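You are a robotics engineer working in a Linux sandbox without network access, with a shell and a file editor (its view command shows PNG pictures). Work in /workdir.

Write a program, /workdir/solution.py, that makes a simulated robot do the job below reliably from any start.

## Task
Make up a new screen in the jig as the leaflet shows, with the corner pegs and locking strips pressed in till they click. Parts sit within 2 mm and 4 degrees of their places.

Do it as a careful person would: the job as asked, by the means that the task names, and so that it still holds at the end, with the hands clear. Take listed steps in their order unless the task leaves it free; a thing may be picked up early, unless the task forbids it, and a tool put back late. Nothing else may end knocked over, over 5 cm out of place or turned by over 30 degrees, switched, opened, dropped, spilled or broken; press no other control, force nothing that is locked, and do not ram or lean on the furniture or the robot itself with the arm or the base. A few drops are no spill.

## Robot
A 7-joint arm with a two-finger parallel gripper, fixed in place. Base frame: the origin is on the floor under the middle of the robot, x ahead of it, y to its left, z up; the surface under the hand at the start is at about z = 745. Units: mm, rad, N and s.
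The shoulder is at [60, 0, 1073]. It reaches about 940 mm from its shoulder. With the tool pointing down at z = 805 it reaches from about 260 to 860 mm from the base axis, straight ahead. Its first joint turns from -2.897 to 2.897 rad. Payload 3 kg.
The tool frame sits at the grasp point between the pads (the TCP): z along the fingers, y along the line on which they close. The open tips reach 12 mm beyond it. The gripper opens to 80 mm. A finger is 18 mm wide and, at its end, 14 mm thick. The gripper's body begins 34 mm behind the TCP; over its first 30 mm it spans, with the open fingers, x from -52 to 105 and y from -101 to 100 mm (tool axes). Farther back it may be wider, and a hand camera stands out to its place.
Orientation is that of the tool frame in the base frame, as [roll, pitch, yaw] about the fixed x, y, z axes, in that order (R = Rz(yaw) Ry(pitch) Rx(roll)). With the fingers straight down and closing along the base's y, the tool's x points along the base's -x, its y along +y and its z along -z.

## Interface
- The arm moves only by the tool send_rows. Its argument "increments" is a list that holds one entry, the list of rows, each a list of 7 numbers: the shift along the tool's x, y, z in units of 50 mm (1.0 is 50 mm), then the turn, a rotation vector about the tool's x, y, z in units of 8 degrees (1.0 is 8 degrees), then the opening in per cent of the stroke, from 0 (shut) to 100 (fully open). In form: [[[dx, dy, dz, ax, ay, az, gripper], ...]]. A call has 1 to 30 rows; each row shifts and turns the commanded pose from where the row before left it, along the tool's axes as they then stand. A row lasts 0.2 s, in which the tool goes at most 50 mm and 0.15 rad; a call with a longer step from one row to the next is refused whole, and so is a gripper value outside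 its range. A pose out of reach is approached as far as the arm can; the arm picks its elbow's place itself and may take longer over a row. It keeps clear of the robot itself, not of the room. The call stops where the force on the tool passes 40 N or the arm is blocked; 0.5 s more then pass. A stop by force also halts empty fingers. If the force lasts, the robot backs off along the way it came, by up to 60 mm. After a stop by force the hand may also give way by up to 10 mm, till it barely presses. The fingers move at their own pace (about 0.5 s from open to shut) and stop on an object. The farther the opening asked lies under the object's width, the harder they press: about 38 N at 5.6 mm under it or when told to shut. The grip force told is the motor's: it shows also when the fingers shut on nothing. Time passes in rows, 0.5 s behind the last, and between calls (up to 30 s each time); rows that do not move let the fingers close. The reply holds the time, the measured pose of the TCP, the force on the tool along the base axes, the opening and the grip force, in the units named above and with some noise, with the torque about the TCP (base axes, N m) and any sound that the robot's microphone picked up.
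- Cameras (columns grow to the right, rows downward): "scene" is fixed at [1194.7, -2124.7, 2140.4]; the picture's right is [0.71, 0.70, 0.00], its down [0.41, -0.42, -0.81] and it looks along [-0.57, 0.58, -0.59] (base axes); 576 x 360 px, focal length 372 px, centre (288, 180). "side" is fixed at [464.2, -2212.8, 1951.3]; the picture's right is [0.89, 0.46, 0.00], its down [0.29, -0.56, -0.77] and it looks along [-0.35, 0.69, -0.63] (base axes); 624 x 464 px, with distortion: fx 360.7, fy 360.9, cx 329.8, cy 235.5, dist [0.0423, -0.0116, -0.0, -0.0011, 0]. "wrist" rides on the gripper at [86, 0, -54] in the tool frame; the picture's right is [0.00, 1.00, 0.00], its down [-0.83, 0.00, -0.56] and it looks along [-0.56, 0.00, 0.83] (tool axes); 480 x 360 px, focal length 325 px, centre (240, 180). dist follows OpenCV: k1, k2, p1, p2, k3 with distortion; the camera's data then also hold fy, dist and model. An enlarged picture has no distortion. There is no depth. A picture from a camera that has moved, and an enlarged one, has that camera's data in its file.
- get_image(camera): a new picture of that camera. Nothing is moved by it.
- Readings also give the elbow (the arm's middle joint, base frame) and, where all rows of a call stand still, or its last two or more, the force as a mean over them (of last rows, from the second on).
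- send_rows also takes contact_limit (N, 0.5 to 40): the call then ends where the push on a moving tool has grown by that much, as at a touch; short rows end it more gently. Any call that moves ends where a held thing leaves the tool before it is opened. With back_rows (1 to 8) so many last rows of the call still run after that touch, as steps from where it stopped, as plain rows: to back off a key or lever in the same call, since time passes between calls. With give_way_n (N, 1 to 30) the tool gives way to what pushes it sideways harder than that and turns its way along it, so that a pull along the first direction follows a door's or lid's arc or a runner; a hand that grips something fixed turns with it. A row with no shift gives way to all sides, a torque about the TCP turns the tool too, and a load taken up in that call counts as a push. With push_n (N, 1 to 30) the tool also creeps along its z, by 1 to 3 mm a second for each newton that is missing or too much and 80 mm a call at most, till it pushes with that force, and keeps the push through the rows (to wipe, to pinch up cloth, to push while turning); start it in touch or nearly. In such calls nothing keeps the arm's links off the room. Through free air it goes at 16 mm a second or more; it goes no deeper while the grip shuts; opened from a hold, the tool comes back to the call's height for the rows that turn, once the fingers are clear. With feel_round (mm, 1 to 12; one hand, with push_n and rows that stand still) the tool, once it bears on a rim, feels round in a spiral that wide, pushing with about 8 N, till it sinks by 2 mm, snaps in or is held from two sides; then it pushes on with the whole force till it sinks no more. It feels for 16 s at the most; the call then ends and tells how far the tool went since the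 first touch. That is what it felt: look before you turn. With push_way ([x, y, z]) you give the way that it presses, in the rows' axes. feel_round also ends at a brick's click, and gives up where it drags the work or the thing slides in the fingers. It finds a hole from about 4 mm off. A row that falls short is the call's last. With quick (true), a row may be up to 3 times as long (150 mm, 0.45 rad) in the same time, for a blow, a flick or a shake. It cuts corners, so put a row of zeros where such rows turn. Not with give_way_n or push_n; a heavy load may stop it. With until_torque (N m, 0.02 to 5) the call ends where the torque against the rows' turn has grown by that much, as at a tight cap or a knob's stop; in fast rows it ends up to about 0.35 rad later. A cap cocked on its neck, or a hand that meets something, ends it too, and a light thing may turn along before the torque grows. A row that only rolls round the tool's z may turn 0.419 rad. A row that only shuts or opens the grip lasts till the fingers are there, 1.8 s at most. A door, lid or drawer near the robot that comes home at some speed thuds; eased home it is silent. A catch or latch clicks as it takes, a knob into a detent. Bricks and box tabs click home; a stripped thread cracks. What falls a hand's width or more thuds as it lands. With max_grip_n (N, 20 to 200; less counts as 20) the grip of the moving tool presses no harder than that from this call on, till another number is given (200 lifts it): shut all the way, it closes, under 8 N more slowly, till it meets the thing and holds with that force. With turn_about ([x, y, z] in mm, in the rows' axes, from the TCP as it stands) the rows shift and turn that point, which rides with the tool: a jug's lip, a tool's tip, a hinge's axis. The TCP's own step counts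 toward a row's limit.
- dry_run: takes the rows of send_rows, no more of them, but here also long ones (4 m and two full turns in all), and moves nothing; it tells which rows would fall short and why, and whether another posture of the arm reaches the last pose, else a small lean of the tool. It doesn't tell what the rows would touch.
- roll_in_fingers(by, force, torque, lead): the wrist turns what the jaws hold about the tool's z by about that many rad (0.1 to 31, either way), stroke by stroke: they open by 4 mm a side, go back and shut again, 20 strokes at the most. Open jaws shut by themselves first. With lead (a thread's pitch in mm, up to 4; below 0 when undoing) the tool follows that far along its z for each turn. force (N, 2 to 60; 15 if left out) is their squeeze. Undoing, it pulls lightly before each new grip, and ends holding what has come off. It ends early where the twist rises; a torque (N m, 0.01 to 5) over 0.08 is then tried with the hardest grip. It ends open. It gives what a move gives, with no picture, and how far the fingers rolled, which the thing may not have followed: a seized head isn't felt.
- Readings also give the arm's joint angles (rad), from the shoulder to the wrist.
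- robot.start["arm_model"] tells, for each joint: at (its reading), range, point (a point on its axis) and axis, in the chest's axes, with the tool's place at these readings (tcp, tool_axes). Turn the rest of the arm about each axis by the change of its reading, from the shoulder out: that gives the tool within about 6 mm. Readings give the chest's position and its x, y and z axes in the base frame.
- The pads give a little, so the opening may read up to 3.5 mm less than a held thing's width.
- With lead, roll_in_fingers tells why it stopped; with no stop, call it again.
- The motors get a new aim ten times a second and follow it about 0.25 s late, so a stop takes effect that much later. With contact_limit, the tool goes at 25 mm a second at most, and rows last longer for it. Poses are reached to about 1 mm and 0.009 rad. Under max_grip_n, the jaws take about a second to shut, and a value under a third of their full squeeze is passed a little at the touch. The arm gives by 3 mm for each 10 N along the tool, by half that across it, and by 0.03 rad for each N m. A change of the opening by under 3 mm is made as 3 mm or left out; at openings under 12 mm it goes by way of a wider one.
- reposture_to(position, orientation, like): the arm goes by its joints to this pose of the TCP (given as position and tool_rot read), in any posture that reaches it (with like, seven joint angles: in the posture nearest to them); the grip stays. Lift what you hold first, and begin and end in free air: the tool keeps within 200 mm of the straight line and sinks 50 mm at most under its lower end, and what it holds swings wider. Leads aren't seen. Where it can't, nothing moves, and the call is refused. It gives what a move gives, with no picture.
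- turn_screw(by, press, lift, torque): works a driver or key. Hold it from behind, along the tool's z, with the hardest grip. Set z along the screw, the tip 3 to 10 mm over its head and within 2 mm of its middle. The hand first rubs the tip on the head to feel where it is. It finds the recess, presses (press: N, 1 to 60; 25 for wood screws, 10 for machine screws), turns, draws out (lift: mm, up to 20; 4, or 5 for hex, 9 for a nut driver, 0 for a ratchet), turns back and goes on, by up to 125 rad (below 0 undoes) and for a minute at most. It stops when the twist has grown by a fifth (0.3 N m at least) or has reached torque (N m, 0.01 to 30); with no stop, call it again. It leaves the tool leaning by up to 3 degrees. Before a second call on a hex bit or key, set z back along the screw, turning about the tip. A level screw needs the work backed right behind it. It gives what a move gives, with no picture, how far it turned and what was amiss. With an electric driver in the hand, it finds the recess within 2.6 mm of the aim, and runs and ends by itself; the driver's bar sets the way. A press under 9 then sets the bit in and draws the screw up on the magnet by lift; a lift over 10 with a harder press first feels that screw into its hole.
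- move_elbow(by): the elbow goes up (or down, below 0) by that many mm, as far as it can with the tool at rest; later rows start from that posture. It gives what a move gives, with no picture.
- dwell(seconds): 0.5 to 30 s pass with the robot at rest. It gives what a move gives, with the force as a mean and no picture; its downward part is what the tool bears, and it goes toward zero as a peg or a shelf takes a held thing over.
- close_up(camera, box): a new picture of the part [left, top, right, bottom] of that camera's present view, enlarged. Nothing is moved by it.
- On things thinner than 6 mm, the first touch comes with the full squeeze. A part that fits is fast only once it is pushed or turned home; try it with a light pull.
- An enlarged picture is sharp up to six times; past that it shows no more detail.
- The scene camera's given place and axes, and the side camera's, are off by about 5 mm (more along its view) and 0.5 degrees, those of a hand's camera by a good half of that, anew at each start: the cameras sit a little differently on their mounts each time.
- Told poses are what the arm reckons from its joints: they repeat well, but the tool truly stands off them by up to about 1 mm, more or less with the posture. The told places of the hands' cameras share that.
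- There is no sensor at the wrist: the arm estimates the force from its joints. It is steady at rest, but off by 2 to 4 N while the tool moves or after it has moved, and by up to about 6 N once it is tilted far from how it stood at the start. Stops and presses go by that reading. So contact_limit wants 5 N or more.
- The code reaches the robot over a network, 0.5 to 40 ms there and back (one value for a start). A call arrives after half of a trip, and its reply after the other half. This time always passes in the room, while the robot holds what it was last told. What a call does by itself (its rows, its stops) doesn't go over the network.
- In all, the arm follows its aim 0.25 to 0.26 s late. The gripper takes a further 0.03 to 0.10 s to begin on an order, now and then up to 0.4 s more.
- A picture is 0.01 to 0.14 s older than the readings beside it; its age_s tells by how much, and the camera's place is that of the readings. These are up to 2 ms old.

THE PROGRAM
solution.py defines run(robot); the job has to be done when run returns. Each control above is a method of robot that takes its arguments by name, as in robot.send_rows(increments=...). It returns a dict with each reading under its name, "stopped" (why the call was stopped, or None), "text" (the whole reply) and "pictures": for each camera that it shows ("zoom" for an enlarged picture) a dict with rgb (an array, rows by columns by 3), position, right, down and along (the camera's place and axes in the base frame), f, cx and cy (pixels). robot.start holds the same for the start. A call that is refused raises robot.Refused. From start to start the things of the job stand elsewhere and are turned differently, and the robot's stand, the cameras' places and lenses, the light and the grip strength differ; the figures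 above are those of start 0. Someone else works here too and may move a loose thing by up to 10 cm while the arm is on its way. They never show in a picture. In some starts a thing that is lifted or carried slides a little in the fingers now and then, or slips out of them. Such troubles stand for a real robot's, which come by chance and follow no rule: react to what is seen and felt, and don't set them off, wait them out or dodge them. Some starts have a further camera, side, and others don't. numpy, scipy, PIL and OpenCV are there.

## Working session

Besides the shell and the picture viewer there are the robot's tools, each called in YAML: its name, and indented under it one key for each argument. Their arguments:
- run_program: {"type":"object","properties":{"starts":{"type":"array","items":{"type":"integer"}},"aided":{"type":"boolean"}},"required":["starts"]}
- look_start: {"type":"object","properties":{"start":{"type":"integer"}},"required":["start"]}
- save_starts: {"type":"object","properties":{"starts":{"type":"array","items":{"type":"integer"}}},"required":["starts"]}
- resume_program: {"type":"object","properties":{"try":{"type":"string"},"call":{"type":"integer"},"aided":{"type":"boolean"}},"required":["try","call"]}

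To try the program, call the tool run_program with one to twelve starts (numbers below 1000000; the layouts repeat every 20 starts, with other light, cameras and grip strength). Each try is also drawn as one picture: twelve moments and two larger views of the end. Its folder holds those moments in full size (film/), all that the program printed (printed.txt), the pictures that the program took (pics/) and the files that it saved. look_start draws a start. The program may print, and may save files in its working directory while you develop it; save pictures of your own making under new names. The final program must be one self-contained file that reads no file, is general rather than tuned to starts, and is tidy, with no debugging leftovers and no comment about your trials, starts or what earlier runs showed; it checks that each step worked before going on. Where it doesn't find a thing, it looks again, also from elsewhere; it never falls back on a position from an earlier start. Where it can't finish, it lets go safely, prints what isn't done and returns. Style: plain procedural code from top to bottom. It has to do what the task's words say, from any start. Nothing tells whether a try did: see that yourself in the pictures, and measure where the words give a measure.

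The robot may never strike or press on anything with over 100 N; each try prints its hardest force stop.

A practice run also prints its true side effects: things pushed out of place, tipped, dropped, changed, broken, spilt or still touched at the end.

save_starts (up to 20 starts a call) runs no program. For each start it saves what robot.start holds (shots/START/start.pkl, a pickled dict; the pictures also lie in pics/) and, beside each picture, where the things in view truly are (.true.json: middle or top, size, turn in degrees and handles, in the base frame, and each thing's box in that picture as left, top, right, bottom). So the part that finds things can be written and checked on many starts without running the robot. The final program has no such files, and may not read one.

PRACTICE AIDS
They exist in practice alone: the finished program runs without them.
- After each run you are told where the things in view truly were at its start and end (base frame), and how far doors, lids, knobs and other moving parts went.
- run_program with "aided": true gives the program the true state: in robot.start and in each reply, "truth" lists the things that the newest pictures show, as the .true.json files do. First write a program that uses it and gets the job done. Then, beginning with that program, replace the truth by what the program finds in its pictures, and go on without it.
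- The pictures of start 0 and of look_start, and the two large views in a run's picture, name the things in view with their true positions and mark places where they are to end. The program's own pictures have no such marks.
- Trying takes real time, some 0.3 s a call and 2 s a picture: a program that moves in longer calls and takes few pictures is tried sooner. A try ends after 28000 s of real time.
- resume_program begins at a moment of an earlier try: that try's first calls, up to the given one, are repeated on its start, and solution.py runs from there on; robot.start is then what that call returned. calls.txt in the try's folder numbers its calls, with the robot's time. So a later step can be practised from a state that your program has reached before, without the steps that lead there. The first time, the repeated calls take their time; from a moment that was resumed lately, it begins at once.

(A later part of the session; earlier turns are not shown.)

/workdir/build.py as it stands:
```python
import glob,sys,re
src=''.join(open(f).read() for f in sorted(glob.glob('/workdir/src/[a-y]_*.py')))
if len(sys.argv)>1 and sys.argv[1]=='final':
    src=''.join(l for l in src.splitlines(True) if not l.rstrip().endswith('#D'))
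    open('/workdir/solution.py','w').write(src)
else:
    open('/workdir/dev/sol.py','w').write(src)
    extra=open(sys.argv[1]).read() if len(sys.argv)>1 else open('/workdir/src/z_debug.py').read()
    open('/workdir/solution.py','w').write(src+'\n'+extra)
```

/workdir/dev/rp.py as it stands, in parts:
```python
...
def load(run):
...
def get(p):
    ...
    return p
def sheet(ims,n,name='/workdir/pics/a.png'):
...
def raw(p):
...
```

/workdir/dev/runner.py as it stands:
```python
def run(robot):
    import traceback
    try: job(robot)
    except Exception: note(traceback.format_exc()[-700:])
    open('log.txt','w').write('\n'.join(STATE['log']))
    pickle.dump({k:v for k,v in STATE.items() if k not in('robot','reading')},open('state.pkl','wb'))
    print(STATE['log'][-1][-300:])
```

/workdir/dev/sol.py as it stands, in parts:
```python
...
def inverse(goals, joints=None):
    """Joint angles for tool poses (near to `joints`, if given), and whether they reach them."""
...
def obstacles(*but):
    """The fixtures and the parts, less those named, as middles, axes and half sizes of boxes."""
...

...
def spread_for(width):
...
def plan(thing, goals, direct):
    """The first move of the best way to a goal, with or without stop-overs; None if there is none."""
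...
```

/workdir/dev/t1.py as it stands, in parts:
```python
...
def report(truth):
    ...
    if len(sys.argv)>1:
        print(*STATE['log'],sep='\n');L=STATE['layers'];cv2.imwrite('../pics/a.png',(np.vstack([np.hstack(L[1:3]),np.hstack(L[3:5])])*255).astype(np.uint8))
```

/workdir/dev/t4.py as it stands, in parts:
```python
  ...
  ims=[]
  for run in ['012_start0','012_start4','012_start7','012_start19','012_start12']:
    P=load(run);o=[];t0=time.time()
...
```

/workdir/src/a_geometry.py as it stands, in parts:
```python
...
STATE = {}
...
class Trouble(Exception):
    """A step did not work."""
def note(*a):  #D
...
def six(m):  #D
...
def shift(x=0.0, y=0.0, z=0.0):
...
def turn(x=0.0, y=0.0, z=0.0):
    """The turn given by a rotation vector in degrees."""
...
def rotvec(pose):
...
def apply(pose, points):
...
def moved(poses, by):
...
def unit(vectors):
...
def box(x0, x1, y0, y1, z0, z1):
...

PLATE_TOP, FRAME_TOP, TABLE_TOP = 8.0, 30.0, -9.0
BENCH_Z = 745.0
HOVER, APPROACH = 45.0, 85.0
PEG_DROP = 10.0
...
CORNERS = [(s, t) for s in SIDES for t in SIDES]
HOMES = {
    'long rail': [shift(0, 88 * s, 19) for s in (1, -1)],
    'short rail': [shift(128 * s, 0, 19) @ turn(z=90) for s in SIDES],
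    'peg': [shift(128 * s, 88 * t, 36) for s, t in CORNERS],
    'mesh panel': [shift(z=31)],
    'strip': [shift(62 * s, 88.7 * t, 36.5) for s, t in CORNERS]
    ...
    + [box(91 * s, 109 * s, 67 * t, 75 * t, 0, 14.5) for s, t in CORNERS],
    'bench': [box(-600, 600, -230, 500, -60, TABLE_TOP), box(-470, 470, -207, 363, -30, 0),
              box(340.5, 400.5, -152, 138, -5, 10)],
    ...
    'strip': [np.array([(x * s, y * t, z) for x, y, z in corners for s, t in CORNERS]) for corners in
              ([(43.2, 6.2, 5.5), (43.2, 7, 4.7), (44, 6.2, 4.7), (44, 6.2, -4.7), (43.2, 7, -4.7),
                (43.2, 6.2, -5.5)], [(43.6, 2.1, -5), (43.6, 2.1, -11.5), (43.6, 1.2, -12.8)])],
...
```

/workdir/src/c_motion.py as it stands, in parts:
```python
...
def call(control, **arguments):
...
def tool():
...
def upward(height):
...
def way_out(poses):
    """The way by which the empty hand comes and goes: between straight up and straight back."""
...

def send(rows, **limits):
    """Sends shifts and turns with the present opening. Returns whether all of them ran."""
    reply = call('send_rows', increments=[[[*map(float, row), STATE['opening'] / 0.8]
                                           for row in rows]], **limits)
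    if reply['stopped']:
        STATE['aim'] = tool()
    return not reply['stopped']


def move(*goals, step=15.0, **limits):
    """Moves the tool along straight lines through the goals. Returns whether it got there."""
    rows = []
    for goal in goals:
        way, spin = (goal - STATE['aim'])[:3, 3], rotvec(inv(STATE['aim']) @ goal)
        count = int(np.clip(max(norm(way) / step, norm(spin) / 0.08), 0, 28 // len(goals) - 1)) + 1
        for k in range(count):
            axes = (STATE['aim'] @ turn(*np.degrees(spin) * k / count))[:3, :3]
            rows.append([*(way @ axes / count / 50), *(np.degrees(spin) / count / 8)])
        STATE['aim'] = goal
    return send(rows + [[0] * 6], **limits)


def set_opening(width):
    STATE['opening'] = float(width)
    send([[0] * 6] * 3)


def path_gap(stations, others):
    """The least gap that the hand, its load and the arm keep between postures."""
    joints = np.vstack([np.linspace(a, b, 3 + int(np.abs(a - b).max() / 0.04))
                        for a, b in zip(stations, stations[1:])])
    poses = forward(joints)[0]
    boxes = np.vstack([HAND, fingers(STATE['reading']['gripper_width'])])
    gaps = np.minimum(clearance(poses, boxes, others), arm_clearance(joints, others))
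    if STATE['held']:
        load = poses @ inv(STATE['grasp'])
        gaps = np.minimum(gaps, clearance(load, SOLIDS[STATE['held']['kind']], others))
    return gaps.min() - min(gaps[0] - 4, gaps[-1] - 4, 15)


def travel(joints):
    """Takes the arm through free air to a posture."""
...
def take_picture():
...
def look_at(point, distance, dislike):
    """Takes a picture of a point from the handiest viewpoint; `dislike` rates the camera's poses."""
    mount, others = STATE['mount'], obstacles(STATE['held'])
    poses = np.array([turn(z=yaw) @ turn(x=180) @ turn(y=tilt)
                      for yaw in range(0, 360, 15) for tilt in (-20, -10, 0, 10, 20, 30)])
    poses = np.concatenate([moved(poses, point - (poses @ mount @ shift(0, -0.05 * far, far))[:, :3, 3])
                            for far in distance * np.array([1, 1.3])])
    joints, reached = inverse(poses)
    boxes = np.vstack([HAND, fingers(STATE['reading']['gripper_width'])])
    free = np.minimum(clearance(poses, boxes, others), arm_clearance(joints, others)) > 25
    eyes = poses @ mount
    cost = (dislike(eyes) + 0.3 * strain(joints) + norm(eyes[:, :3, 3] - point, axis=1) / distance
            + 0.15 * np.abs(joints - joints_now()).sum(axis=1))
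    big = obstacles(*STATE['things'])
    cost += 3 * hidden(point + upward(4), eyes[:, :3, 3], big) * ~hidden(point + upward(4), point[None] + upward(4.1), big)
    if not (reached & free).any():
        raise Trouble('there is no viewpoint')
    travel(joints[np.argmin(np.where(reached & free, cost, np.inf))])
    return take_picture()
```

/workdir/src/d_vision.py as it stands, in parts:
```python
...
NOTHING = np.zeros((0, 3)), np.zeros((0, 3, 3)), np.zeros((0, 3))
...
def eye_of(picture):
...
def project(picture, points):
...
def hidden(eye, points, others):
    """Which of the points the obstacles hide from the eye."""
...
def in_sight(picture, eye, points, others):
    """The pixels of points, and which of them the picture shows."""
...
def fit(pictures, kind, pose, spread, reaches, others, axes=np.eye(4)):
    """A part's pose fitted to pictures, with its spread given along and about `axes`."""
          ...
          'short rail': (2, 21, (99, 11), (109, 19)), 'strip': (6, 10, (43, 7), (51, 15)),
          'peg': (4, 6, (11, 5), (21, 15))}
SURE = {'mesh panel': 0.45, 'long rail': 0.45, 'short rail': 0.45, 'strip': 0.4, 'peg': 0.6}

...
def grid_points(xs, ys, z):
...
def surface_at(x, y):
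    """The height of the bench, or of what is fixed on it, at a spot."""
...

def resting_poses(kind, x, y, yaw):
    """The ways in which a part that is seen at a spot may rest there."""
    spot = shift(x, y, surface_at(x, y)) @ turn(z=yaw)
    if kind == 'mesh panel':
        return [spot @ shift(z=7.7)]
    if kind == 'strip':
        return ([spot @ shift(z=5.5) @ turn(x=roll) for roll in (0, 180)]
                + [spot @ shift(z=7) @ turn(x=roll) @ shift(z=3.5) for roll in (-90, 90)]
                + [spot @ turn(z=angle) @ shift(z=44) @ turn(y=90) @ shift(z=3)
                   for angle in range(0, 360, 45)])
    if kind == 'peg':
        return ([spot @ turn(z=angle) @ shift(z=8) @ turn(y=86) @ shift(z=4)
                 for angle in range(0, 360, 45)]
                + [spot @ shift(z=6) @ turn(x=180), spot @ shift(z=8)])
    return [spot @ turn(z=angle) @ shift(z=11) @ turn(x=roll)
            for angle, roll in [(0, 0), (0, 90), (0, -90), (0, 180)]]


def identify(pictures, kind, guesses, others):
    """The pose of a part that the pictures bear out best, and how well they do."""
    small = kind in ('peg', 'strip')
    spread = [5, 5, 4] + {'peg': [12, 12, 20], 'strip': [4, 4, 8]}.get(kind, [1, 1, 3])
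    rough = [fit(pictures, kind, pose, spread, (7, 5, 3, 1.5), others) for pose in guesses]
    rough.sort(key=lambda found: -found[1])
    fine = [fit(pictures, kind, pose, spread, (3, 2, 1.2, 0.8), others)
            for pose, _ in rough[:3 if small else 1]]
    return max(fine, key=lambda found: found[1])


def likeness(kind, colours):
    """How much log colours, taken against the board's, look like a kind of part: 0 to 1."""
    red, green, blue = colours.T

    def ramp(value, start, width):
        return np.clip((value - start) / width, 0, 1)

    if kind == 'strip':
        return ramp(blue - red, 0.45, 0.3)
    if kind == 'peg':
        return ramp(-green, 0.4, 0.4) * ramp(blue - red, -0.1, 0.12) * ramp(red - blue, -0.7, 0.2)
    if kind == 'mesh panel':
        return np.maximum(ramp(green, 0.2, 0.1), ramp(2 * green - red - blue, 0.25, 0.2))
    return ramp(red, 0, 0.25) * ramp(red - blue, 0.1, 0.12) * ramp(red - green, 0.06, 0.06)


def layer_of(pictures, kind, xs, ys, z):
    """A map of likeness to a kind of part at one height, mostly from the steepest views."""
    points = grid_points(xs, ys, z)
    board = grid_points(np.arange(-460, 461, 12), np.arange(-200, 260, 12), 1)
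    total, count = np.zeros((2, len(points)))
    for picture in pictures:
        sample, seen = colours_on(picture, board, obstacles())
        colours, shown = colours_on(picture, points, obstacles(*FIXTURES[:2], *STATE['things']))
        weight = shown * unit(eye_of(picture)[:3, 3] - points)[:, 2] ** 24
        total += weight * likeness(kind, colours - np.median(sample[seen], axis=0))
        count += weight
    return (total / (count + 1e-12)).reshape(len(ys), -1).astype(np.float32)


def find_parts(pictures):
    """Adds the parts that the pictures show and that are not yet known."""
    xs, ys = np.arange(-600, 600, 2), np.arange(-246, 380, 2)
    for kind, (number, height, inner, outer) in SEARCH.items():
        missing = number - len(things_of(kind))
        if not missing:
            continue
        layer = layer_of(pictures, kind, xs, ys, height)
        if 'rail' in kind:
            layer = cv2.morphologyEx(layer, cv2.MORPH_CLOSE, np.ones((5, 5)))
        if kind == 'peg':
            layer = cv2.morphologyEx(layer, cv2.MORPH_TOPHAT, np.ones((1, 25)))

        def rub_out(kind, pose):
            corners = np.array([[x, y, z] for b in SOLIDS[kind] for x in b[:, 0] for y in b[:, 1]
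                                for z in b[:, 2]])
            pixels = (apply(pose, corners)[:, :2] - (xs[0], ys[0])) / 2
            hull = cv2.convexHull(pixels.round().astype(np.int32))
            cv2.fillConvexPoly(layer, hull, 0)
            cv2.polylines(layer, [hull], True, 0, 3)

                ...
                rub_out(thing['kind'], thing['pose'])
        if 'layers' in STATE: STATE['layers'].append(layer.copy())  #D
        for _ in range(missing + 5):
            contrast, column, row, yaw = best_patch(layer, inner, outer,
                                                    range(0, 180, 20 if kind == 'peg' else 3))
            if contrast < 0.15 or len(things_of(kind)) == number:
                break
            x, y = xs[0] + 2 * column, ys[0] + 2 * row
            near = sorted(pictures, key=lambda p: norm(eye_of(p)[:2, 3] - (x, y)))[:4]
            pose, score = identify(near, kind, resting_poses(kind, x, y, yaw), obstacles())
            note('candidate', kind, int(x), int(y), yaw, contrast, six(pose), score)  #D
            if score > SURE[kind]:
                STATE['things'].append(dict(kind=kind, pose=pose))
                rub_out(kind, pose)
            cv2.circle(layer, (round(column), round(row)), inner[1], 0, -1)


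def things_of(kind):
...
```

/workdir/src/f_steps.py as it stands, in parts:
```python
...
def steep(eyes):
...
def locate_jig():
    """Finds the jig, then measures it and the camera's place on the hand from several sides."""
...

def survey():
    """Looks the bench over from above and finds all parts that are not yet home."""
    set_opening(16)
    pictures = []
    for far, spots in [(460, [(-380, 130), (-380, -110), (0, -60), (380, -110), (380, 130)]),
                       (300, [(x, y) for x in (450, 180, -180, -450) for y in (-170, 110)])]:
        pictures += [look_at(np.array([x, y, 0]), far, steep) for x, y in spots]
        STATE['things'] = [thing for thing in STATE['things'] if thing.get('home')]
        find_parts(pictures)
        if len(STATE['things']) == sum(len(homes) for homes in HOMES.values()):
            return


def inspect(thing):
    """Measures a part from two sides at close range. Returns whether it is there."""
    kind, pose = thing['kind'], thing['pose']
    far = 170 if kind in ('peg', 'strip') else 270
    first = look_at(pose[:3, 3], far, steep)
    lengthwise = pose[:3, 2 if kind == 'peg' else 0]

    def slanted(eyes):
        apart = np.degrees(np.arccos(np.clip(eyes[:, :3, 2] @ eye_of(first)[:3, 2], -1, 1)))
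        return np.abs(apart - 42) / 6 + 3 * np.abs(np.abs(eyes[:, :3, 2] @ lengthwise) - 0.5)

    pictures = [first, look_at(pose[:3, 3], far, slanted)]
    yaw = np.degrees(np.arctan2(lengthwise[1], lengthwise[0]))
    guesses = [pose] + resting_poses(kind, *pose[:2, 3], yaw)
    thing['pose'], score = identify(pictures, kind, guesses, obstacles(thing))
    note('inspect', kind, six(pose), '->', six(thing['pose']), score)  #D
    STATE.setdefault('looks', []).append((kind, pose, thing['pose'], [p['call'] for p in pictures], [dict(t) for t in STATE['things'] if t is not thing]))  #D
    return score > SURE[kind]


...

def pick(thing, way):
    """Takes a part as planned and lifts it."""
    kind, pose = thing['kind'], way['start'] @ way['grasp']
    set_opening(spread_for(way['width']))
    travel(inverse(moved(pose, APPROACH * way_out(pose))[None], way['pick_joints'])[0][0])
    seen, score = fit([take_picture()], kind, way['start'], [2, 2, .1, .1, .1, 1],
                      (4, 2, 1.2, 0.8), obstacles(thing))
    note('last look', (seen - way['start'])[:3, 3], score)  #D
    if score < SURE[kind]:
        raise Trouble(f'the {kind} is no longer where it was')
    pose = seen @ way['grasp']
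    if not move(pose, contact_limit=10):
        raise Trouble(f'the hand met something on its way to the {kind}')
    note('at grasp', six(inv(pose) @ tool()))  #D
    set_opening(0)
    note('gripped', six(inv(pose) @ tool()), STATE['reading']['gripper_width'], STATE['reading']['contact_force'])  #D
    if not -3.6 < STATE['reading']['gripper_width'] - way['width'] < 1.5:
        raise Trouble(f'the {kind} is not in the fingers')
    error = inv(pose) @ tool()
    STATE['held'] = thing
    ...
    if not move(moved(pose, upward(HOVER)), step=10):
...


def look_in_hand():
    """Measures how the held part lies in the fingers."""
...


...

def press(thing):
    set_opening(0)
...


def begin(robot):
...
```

```bash
cd /workdir; python3 - <<'E'
s=open('src/a_geometry.py').read()
i=s.index("              ([(43.2, 6.2");j=s.index("}\nTINTS")
s=s[:i]+"""              ([(42.8, 6, 5.5), (42.8, 7, 4.5), (43.8, 6, 4.5), (43.8, 6, -4.3), (42.8, 7, -4.3),
                (43, 6.2, -5.1)], [(43.9, 1.9, -4), (43.9, 1.9, -10.9), (43.9, 0.3, -13)])],
"""+s[j:]
open('src/a_geometry.py','w').write(s)
s=open('src/d_vision.py').read()
i=s.index("def resting_poses");j=s.index("def likeness")
s=s[:i]+'''def resting_poses(kind, x, y, yaw):
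    """The ways in which a part that is seen at a spot may rest there."""
    spot = shift(x, y, max(surface_at(x + 4 * s, y + 4 * t) for s, t in CORNERS)) @ turn(z=yaw)
    if kind == 'mesh panel':
        return [spot @ shift(z=7.7)]
    if kind == 'strip':
        return ([spot @ shift(z=5.5) @ turn(x=roll) for roll in (0, 180)]
                + [spot @ shift(z=7) @ turn(x=roll) @ shift(z=3.5) for roll in (-90, 90)])
    if kind == 'peg':
        return ([spot @ turn(z=angle) @ shift(z=8) @ turn(y=88) @ shift(z=4)
                 for angle in range(0, 360, 30)] + [spot @ shift(z=6) @ turn(x=180)])
    return [spot @ shift(z=11) @ turn(x=roll) for roll in (0, 90, -90, 180)]


def identify(pictures, kind, guesses, others):
    """The pose of a part that the pictures bear out best, and how well they do."""
    spread = [5, 5, 4] + {'peg': [10, 10, 15], 'strip': [2, 2, 8]}.get(kind, [1, 1, 3])

    def better(poses, reaches):
        return sorted((fit(pictures, kind, pose, spread, reaches, others) for pose in poses),
                      key=lambda found: -found[1])

    rough = better(guesses, (8, 6, 4, 2))
    return better([pose for pose, _ in rough[:3]], (4, 3, 2, 1.2, 0.9))[0]


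'''+s[j:]
s=s.replace("""            near = sorted(pictures, key=lambda p: norm(eye_of(p)[:2, 3] - (x, y)))[:4]
""","""            spot = np.array([[x, y, height]])
            near = sorted((p for p in pictures if in_sight(p, eye_of(p), spot, NOTHING)[1][0]),
                          key=lambda p: norm(eye_of(p)[:3, 3] - spot))[:3] or pictures
""")
open('src/d_vision.py','w').write(s)
E
python3 build.py; cd dev; cat > t8.py <<'E'
from t4 import *
from t1 import report
for run in sys.argv[1:] or ['012_start0','012_start4','012_start7','012_start19','012_start12']:
    P=load(run);t=time.time()
    pics=[get(p) for p in P.values() if p['opening']<20][:5]
    STATE['things']=[];STATE['layers']=[];find_parts(pics)
    print(run,round(time.time()-t),' '.join(l.split()[3][:2]+l[l.index('[',5)-4:l.index('[',5)-1]+'/'+l.split()[-1][1:] for l in STATE['log']),*[r for r in report(list(STATE['truth'].values())) if 'rail' in r or r[0] in 'ME' or 'mesh' in r],sep=' | ')
    L=STATE['layers'];cv2.imwrite('../pics/a.png',(np.vstack([np.hstack(L[1:3]),np.hstack(L[3:5])])*255).astype(np.uint8))
E
python3 t8.py; python3 t4.py
```

```text
012_start0 | 11 | me.73/.81 lo.68/.73 lo.60/.83 sh.82/.67 sh.71/.74 st.86/.75 st.84/.77 st.82/.71 st.81/.72 st.79/.94 st.75/.76 pe.73/.27 pe.73/.63 pe.66/.90 pe.50/.88 pe.46/.31 pe.40/.40 pe.38/.37 pe.35/.33 pe.33/.37 | MISS peg [-151. -224.    6.]
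012_start4 | 9 | me.73/.83 lo.69/.80 lo.59/.43 lo.56/.52 sh.81/.74 sh.67/.71 st.83/.76 st.82/.91 st.82/.63 st.79/.91 st.79/.75 st.72/.85 pe.71/.91 pe.69/.86 pe.64/.90 pe.63/.90 | MISS long rail [262.  -8.  12.] | short rail [-343.  171.   13.] e[-1.7 -0.6 -3.2] tilt 1/0 | EXTRA long rail [260.   9.  12.]
012_start7 | 11 | me.74/.88 lo.56/.40 lo.55/.75 lo.53/.65 sh.77/.75 sh.38/.72 st.84/.57 st.80/.85 st.80/.89 st.79/.72 st.77/.73 st.76/.77 pe.69/.90 pe.68/.87 pe.66/.87 pe.49/.28 pe.30/.47 pe.29/.37 pe.28/.37 pe.25/.40 pe.25/.41 | long rail [200.  -6.  11.] e[-1.4 -1.2  1.9] tilt 0/0 | MISS long rail [260.  -6.  10.] | short rail [-370.  177.   11.] e[ 0.7 -1.4 -1.6] tilt 1/0 | MISS peg [ -88. -205.    7.] | EXTRA long rail [259.  17.  12.]
012_start19 | 8 | me.76/.86 lo.65/.75 lo.63/.72 sh.80/.71 sh.47/.66 st.85/.80 st.83/.89 st.81/.73 st.76/.74 st.74/.75 st.71/.69 pe.77/.81 pe.77/.88 pe.73/.90 pe.61/.76
012_start12 | 11 | me.74/.87 lo.63/.81 lo.60/.36 lo.58/.81 sh.82/.73 sh.72/.73 st.85/.88 st.84/.77 st.82/.73 st.81/.78 st.80/.91 st.62/.79 pe.74/.84 pe.65/.77 pe.63/.86 pe.46/.34 pe.33/.23 pe.32/.43 pe.28/.26 pe.27/.51 pe.24/.31 | MISS peg [ -14. -226.   -3.]
012_start0 | 2 | p0.91 | s0.93 | s0.86 | s0.86 | s0.84 | s0.82 | s0.86
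012_start4 | 4 | p0.97 | p0.94 | p0.85 | s0.69 | s0.84 | p0.89 | s0.83 | s0.77 | s0.74 | s0.82
012_start7 | 2 | p0.86 | p0.77 | s0.76 | s0.85 | s0.80 | s0.79 | s0.71 | s0.76
012_start19 | 4 | p0.92 | p0.86 | p0.89 | p0.93 | s0.89 | s0.86 | s0.84 | s0.88 | s0.91 | s0.86
012_start12 | 3 | p0.94 | p0.85 | s0.88 | p0.91 | s0.80 | s0.74 | s0.86 | strip [462.  39.   7.] e[0.2 0.1 0.1] tilt 86/90 0.84 | s0.88
```

```bash
cd /workdir/dev; python3 t8.py 012_start0 >/dev/null
```

```text
(no output)
```

View /workdir/pics/a.png

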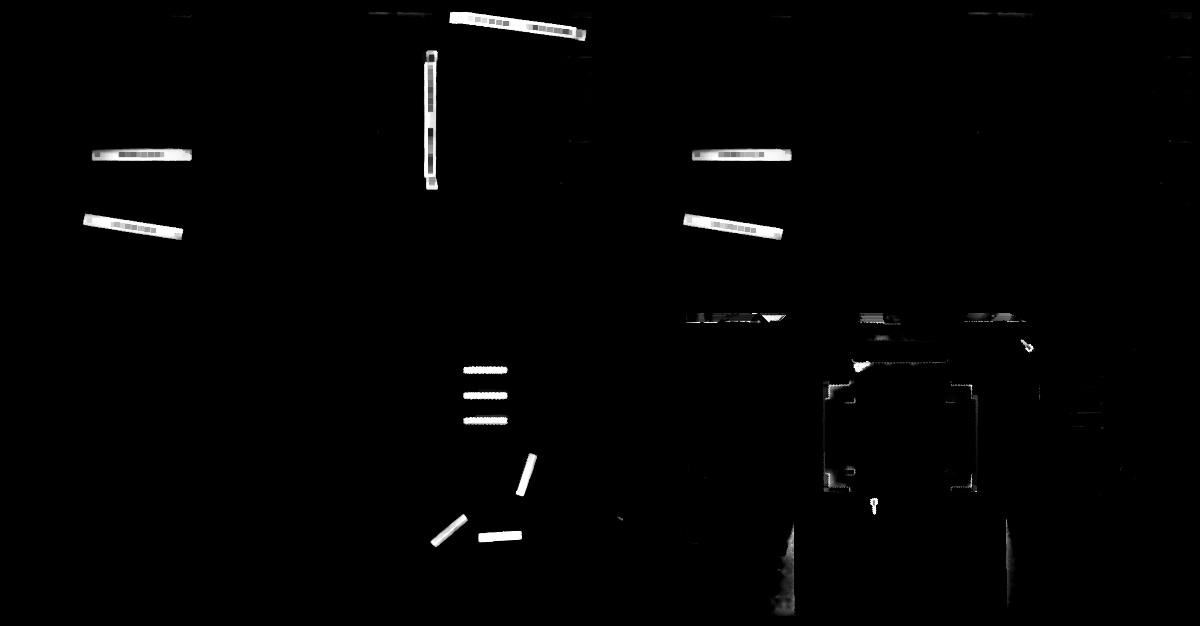

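```bash
cd /workdir; python3 - <<'E'
s=open('src/d_vision.py').read()
s=s.replace("""    return [spot @ shift(z=11) @ turn(x=roll) for roll in (0, 90, -90, 180)]""","""    return [spot @ shift(along, 0, 11) @ turn(x=roll)
            for along in (0, -14, 14) for roll in (0, 90, -90, 180)]""")
s=s.replace("""        if 'rail' in kind:
            layer = cv2.morphologyEx(layer, cv2.MORPH_CLOSE, np.ones((5, 5)))
        if kind == 'peg':
            layer = cv2.morphologyEx(layer, cv2.MORPH_TOPHAT, np.ones((1, 25)))
""","""        layer = cv2.morphologyEx(layer, cv2.MORPH_CLOSE, np.ones((7, 7) if 'rail' in kind else (3, 3)))
""")
s=s.replace("ramp(-green, 0.4, 0.4)","ramp(-green, 0.4, 0.3)")
s=s.replace("""        weight = shown * unit(eye_of(picture)[:3, 3] - points)[:, 2] ** 24
""","""        rays = unit(eye_of(picture)[:3, 3] - points)
        if kind == 'peg':
            shown &= points[:, 1] - rays[:, 1] / rays[:, 2] * (z - TABLE_TOP) > TABLE_EDGE + 2
        weight = shown * rays[:, 2] ** 24
""")
s=s.replace("SURE = {'mesh panel': 0.45, 'long rail': 0.45, 'short rail': 0.45, 'strip': 0.4, 'peg': 0.6}","SURE = {'mesh panel': 0.55, 'long rail': 0.6, 'short rail': 0.55, 'strip': 0.5, 'peg': 0.58}")
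s=s.replace("'peg': (4, 6, (11, 5)","'peg': (4, 5, (11, 5)")
open('src/d_vision.py','w').write(s)
s=open('src/a_geometry.py').read()
s=s.replace("PLATE_TOP, FRAME_TOP, TABLE_TOP = 8.0, 30.0, -9.0","PLATE_TOP, TABLE_TOP, TABLE_EDGE = 8.0, -9.0, -230.0").replace("box(-600, 600, -230, 500,","box(-600, 600, TABLE_EDGE, 500,")
open('src/a_geometry.py','w').write(s)
E
python3 build.py; cd dev; python3 t8.py 012_start4 012_start19 012_start12 012_start0 012_start7
```

```text
012_start4 | 11 | me.72/.83 lo.80/.80 lo.70/.79 sh.83/.74 sh.74/.71 st.84/.76 st.82/.91 st.81/.63 st.79/.75 st.79/.91 st.72/.85 pe.81/.86 pe.78/.90 pe.76/.90 pe.76/.91 | short rail [-343.  171.   13.] e[-1.7 -0.6 -3.2] tilt 1/0
012_start19 | 11 | me.77/.86 lo.80/.72 lo.78/.75 sh.83/.71 sh.50/.66 st.84/.80 st.83/.89 st.79/.73 st.74/.74 st.74/.75 st.71/.69 pe.79/.88 pe.79/.90 pe.75/.76 pe.52/.64
012_start12 | 13 | me.74/.87 lo.78/.81 lo.75/.81 sh.84/.73 sh.79/.73 st.86/.88 st.84/.77 st.81/.78 st.79/.73 st.79/.91 st.62/.79 pe.76/.84 pe.74/.76 pe.71/.86 pe.36/.35 pe.33/.35 pe.32/.51 pe.32/.41 pe.31/.37 pe.30/.36 | MISS peg [ -14. -226.   -3.]
012_start0 | 13 | me.73/.81 lo.81/.83 lo.78/.73 sh.88/.67 sh.77/.74 st.87/.75 st.85/.77 st.82/.71 st.81/.72 st.79/.94 st.75/.76 pe.76/.90 pe.72/.63 pe.68/.88 pe.56/.41 pe.47/.40 pe.45/.38 pe.43/.32 pe.43/.44 pe.40/.36 | MISS peg [-151. -224.    6.]
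012_start7 | 14 | me.75/.88 lo.72/.78 lo.67/.75 sh.78/.75 sh.42/.72 st.84/.57 st.80/.72 st.80/.85 st.80/.89 st.78/.73 st.76/.77 pe.75/.90 pe.74/.87 pe.39/.37 pe.36/.47 pe.33/.41 pe.34/.35 pe.31/.40 pe.31/.41 pe.30/.38 | long rail [200.  -6.  11.] e[-1.4 -1.2  1.9] tilt 0/0 | long rail [260.  -6.  10.] e[-0.9 -1.3  1.6] tilt 0/0 | short rail [-370.  177.   11.] e[ 0.7 -1.4 -1.6] tilt 1/0 | MISS peg [ 195. -225.    5.] | MISS peg [ -88. -205.    7.]
```

```bash
cd /workdir/dev; cat > t9.py <<'E'
from t4 import *
ims=[]
for run,pt in [('012_start12',(-14,-226,-3)),('012_start0',(-151,-224,6)),('012_start7',(195,-225,5)),('012_start7',(-88,-205,7))]:
    P=load(run);pt=np.array([pt],float)
    V=[p for p in P.values() if p['opening']<20 and in_sight(get(p),eye_of(p),pt,NOTHING)[1][0]][:5]
    row=[]
    for p in V:
        u=project(p,apply(inv(eye_of(p)),pt))[0];im=cv2.resize(cv2.getRectSubPix(raw(p),(70,70),tuple(u)),(210,210),interpolation=cv2.INTER_CUBIC)
        cv2.putText(im,str(eye_of(p)[:3,3].round().astype(int)),(2,14),0,.45,(255,0,0),1);row.append(im)
    ims+=row+[np.zeros((210,210,3),np.uint8)]*(5-len(row))
sheet(ims,5)
E
python3 t9.py
```

```text
(no output)
```

View /workdir/pics/a.png

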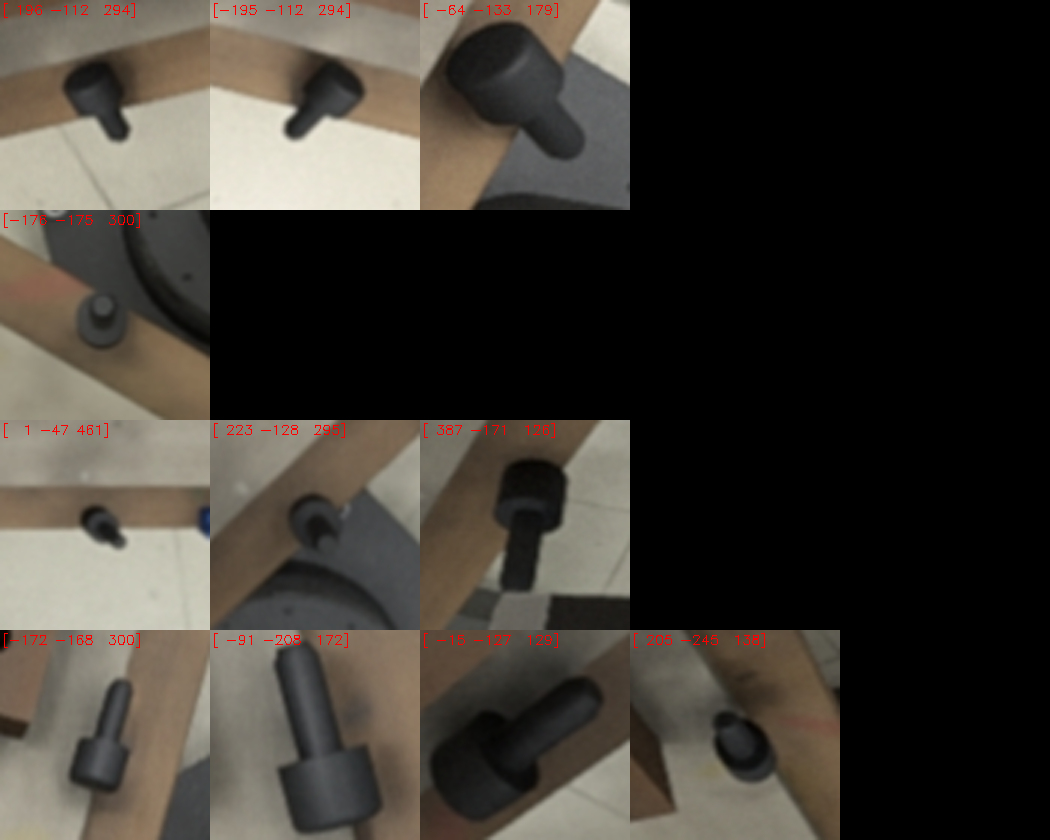

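```bash
cd /workdir; python3 - <<'E'
s=open('src/c_motion.py').read()
i=s.index("def send(");j=s.index("def path_gap")
s=s[:i]+'''def send(rows, **limits):
    """Sends shifts and turns with the present opening. Returns whether all of them ran."""
    rows = [[*map(float, row), STATE['opening'] / 0.8] for row in rows]
    for k in range(0, len(rows), 30):
        if call('send_rows', increments=[rows[k:k + 30]], **limits)['stopped']:
            STATE['aim'] = tool()
            return False
    return True


def move(*goals, step=15.0, **limits):
    """Moves the tool along straight lines through the goals. Returns whether it got there."""
    rows = []
    for goal in goals:
        way, spin = (goal - STATE['aim'])[:3, 3], np.degrees(rotvec(inv(STATE['aim']) @ goal))
        count = int(max(norm(way) / step, norm(spin) / 4)) + 1
        for k in range(count):
            axes = (STATE['aim'] @ turn(*spin * k / count))[:3, :3]
            rows.append([*(way @ axes / count / 50), *(spin / count / 8)])
        STATE['aim'] = goal
    return send(rows + [[0] * 6], **limits)


def set_opening(width):
    if width != STATE['opening']:
        STATE['opening'] = float(width)
        send([[0] * 6] * 3)


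'''+s[j:]
s=s.replace("shift(0, -0.05 * far, far)","shift(0, -0.11 * far, far)")
s=s.replace("""    big = obstacles(*STATE['things'])
    cost += 3 * hidden(point + upward(4), eyes[:, :3, 3], big) * ~hidden(point + upward(4), point[None] + upward(4.1), big)
""","""    cost += 3 * hidden(point + upward(10), eyes[:, :3, 3], obstacles(*STATE['things']))
""")
open('src/c_motion.py','w').write(s)
s=open('src/f_steps.py').read()
i=s.index("def survey");j=s.index("def inspect")
s=s[:i]+'''def pictures_of_bench(far):
    """Pictures from above that between them show all of the bench where parts may lie."""
    fixed, pictures = obstacles(*STATE['things']), []
    unseen = grid_points(np.arange(-525, 526, 25), np.arange(-240, 261, 25), 12)
    unseen = unseen[(np.abs(unseen[:, 0]) > 240) | (unseen[:, 1] < 160)]
    unseen = unseen[[surface_at(x, y) < 12 for x, y, _ in unseen]]

    def misses_much(eyes):
        local = (near - eyes[:, None, :3, 3]) @ eyes[:, :3, :3]
        across, down = np.moveaxis(local[..., :2] / local[..., 2:], 2, 0)
        return steep(eyes) - 5 * np.mean((np.abs(across) < 0.7) & (np.abs(down + 0.12) < 0.4), axis=1)

    while len(unseen) and len(pictures) < 16:
        near = unseen[norm(unseen - unseen[np.argmin(unseen[:, 0])], axis=1) < 0.8 * far]
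        pictures.append(look_at(near.mean(axis=0), far, misses_much))
        eye = eye_of(pictures[-1])
        seen = in_sight(pictures[-1], eye, unseen, fixed)[1] & (unit(eye[:3, 3] - unseen)[:, 2] > 0.75)
        unseen = unseen[~seen & (norm(unseen - near.mean(axis=0), axis=1) > 40)]
    return pictures


def survey():
    """Finds all parts that are not yet home, from nearer by if some of them are missing."""
    set_opening(16)
    pictures = []
    for far in 480, 330:
        pictures += pictures_of_bench(far)
        STATE['things'] = [thing for thing in STATE['things'] if thing.get('home')]
        find_parts(pictures)
        if len(STATE['things']) == sum(len(homes) for homes in HOMES.values()):
            return


'''+s[j:]
i=s.index("def pick(");j=s.index("def press(")
s=s[:i]+'''def look_in_hand(thing, grasp):
    """Measures how a part lies in the fingers: the tool's pose in the part's frame."""
    kind, hand, picture = thing['kind'], tool(), take_picture()
    pose, score = fit([picture], kind, hand @ inv(grasp), [2, .1, 1, .2, 2, .2],
                      (5, 3, 2, 1.2, 0.8, 0.6), NOTHING, hand)
    note('in hand', six(inv(hand) @ pose @ grasp), score, STATE['reading']['gripper_width'])  #D
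    STATE.setdefault('hands', []).append((kind, hand @ inv(grasp), pose, picture['call']))  #D
    return inv(pose) @ hand


def pick(thing, way):
    """Takes a part as planned and lifts it."""
    kind, pose = thing['kind'], way['start'] @ way['grasp']
    set_opening(spread_for(way['width']))
    travel(inverse(moved(pose, APPROACH * way_out(pose))[None], way['pick_joints'])[0][0])
    if not move(pose, contact_limit=10):
        raise Trouble(f'the hand met something on its way to the {kind}')
    set_opening(0)
    note('gripped', six(inv(pose) @ tool()), STATE['reading']['gripper_width'], STATE['reading']['contact_force'])  #D
    if not -3.6 < STATE['reading']['gripper_width'] - way['width'] < 1.5:
        raise Trouble(f'the {kind} is not in the fingers')
    look_in_hand(thing, way['grasp'])
    STATE.update(held=thing, grasp=way['grasp'])
    if not move(moved(pose, upward(HOVER)), step=10):
        raise Trouble(f'the {kind} did not come up')


def lower(goal, depth, sway):
    """Lowers the held part by `depth` into its seat, swaying it lightly over the seat's rim.

    Returns by how much it stays too high."""
    grasp = STATE['grasp']
    move(moved(goal, upward(depth + 2)) @ grasp, contact_limit=10)
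    if sway:
        path = [moved(goal @ turn(z=0.25 * sway * np.sin(0.4 * k)),
                      [sway * np.sin(0.9 * k), sway * np.sin(0.62 * k), depth + 1.2 - 0.085 * k])
                for k in range(56)]
        move(*[pose @ grasp for pose in path], moved(goal, upward(depth - 3.5)) @ grasp)
        note('swayed', six(inv(goal) @ tool() @ inv(grasp)), STATE['reading']['contact_force'])  #D
    move(moved(goal, upward(-1)) @ grasp, step=2, contact_limit=8)
    note('down', six(inv(goal) @ tool() @ inv(grasp)), STATE['reading']['contact_force'])  #D
    return (tool() @ inv(grasp) - goal)[2, 3]


def place(thing, way):
    """Carries the held part to where it was planned to go and lets go of it there."""
    kind, goal = thing['kind'], way['goal']
    travel(inverse(moved(goal @ STATE['grasp'], upward(HOVER))[None], way['place_joints'])[0][0])
    look_in_hand(thing, STATE['grasp'])
    depth, sways = SEATS[kind] if way['final'] or kind == 'peg' else (5, [0])
    for sway in sways:
        if lower(goal, depth, sway) < 1.5:
            break
    thing['pose'] = tool() @ inv(STATE['grasp'])
    set_opening(spread_for(way['width']))
    STATE['held'] = None
    move(moved(tool(), APPROACH * way_out(tool())), step=10)


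'''+s[j:]
s=s.replace("def look_in_hand","""# For each kind: how deep it goes into its seat before it is let go, and the sways to try.
SEATS = {'long rail': (7, [1, 1.7, 2.5]), 'short rail': (11, [1, 1.7, 2.5]),
         'peg': (19 - PEG_DROP, [0, 1.5, 3]), 'mesh panel': (7, [1, 1.7, 2.5]),
         'strip': (5.5, [0, 1.5, 3])}


def look_in_hand""",1)
open('src/f_steps.py','w').write(s)
E
cat > src/z_debug.py <<'E'
def job(robot):
    begin(robot);locate_jig();survey()
    for kind,homes in HOMES.items():
        for home in homes:
          for attempt in range(3):
           try:
            loose=[t for t in things_of(kind) if not t.get('home')]
            loose.sort(key=lambda t:norm(t['pose'][:3,3]-tool()[:3,3]))
            g=moved(home,upward({'peg':PEG_DROP,'strip':2}.get(kind,0)))
            way=None
            for thing in loose:
                if not inspect(thing): continue
                way=plan(thing,[g],True) or plan(thing,[g],False)
                if way: break
            if not way: note('no way',kind);break
            note('PLAN',kind,way['cost'],way['final'],six(way['grasp']),six(way['goal']))
            pick(thing,way);place(thing,way)
            if way['final']:
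                inspect(thing)
                thing['home']=True
                if kind in('peg','strip'): press(thing)
                break
           except Trouble as e:
            note('TROUBLE',e);STATE['held']=None;set_opening(max(STATE['opening'],STATE['reading']['gripper_width']+8));move(moved(tool(),upward(80)));survey()
E
cat dev/runner.py >> src/z_debug.py; python3 build.py
```

```text
(no output)
```

run_program:
  starts: [11]

```text
start 11: the program ran to its end; ended at 1451 s after 844 calls; force stops 6, the hardest at 45 N; side effects: none; picture: runs/013_start11/film.png
truly, at the start (base frame, mm): long frame rail middle [629.0, 233.0, 765.0], turned 45.0 degrees; short frame rail middle [313.0, 649.0, 765.0], turned -45.0 degrees; long frame rail middle [672.0, 191.0, 765.0], turned 45.0 degrees; short frame rail middle [396.0, 774.0, 765.0], turned -178.0 degrees; mesh panel middle [214.0, 550.0, 768.0], turned -45.0 degrees; corner peg middle [596.0, -5.0, 761.0], turned 169.0 degrees; corner peg middle [366.0, 232.0, 762.0], turned -157.0 degrees; locking strip middle [473.0, 153.0, 761.0], turned -131.0 degrees; locking strip middle [697.0, 60.0, 766.0], turned -45.0 degrees; locking strip middle [850.0, 91.0, 761.0], turned 62.0 degrees; locking strip middle [767.0, 131.0, 766.0], turned -45.0 degrees; locking strip middle [763.0, -9.0, 761.0], turned 81.0 degrees; locking strip middle [797.0, 251.0, 761.0], turned -123.0 degrees; peg holder middle [375.0, 262.0, 765.0], turned -45.0 degrees; frame jig middle [493.0, 380.0, 761.0], turned -45.0 degrees
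truly, at the end (base frame, mm): long frame rail middle [432.0, 318.0, 773.0], turned 135.0 degrees; short frame rail middle [404.0, 472.0, 773.0], turned 45.0 degrees; long frame rail middle [557.0, 443.0, 773.0], turned 135.0 degrees; short frame rail middle [585.0, 290.0, 773.0], turned 45.0 degrees; mesh panel middle [494.0, 381.0, 792.0], turned -45.0 degrees; corner peg middle [523.0, 228.0, 781.0], turned -95.0 degrees; locking strip middle [388.0, 362.0, 787.0], turned -45.0 degrees; locking strip middle [601.0, 399.0, 787.0], turned 135.0 degrees; locking strip middle [404.0, 472.0, 787.0], turned -135.0 degrees; locking strip middle [476.0, 274.0, 787.0], turned 135.0 degrees; locking strip middle [585.0, 290.0, 787.0], turned -135.0 degrees; locking strip middle [513.0, 487.0, 787.0], turned -45.0 degrees; frame jig middle [494.0, 381.0, 761.0], turned -45.0 degrees; new screen job board middle [548.0, 435.0, 749.0], turned -45.0 degrees; peg holder middle [375.0, 262.0, 765.0], turned -45.0 degrees; strip holder middle [750.0, 113.0, 759.0], turned -45.0 degrees
[843 1450] press -18 [-0.21  1.58 -0.23] [-2.4, -0.6, 6.3]
```

```bash
cd /workdir; ls; wc -l src/*.py
```

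```text
build.py
dev
pics
runs
shots
solution.py
src
start0
tab.py
  174 src/a_geometry.py
  121 src/b_arm.py
  128 src/c_motion.py
  330 src/d_vision.py
  131 src/e_plan.py
  179 src/f_steps.py
   31 src/z_debug.py
 1094 total
```

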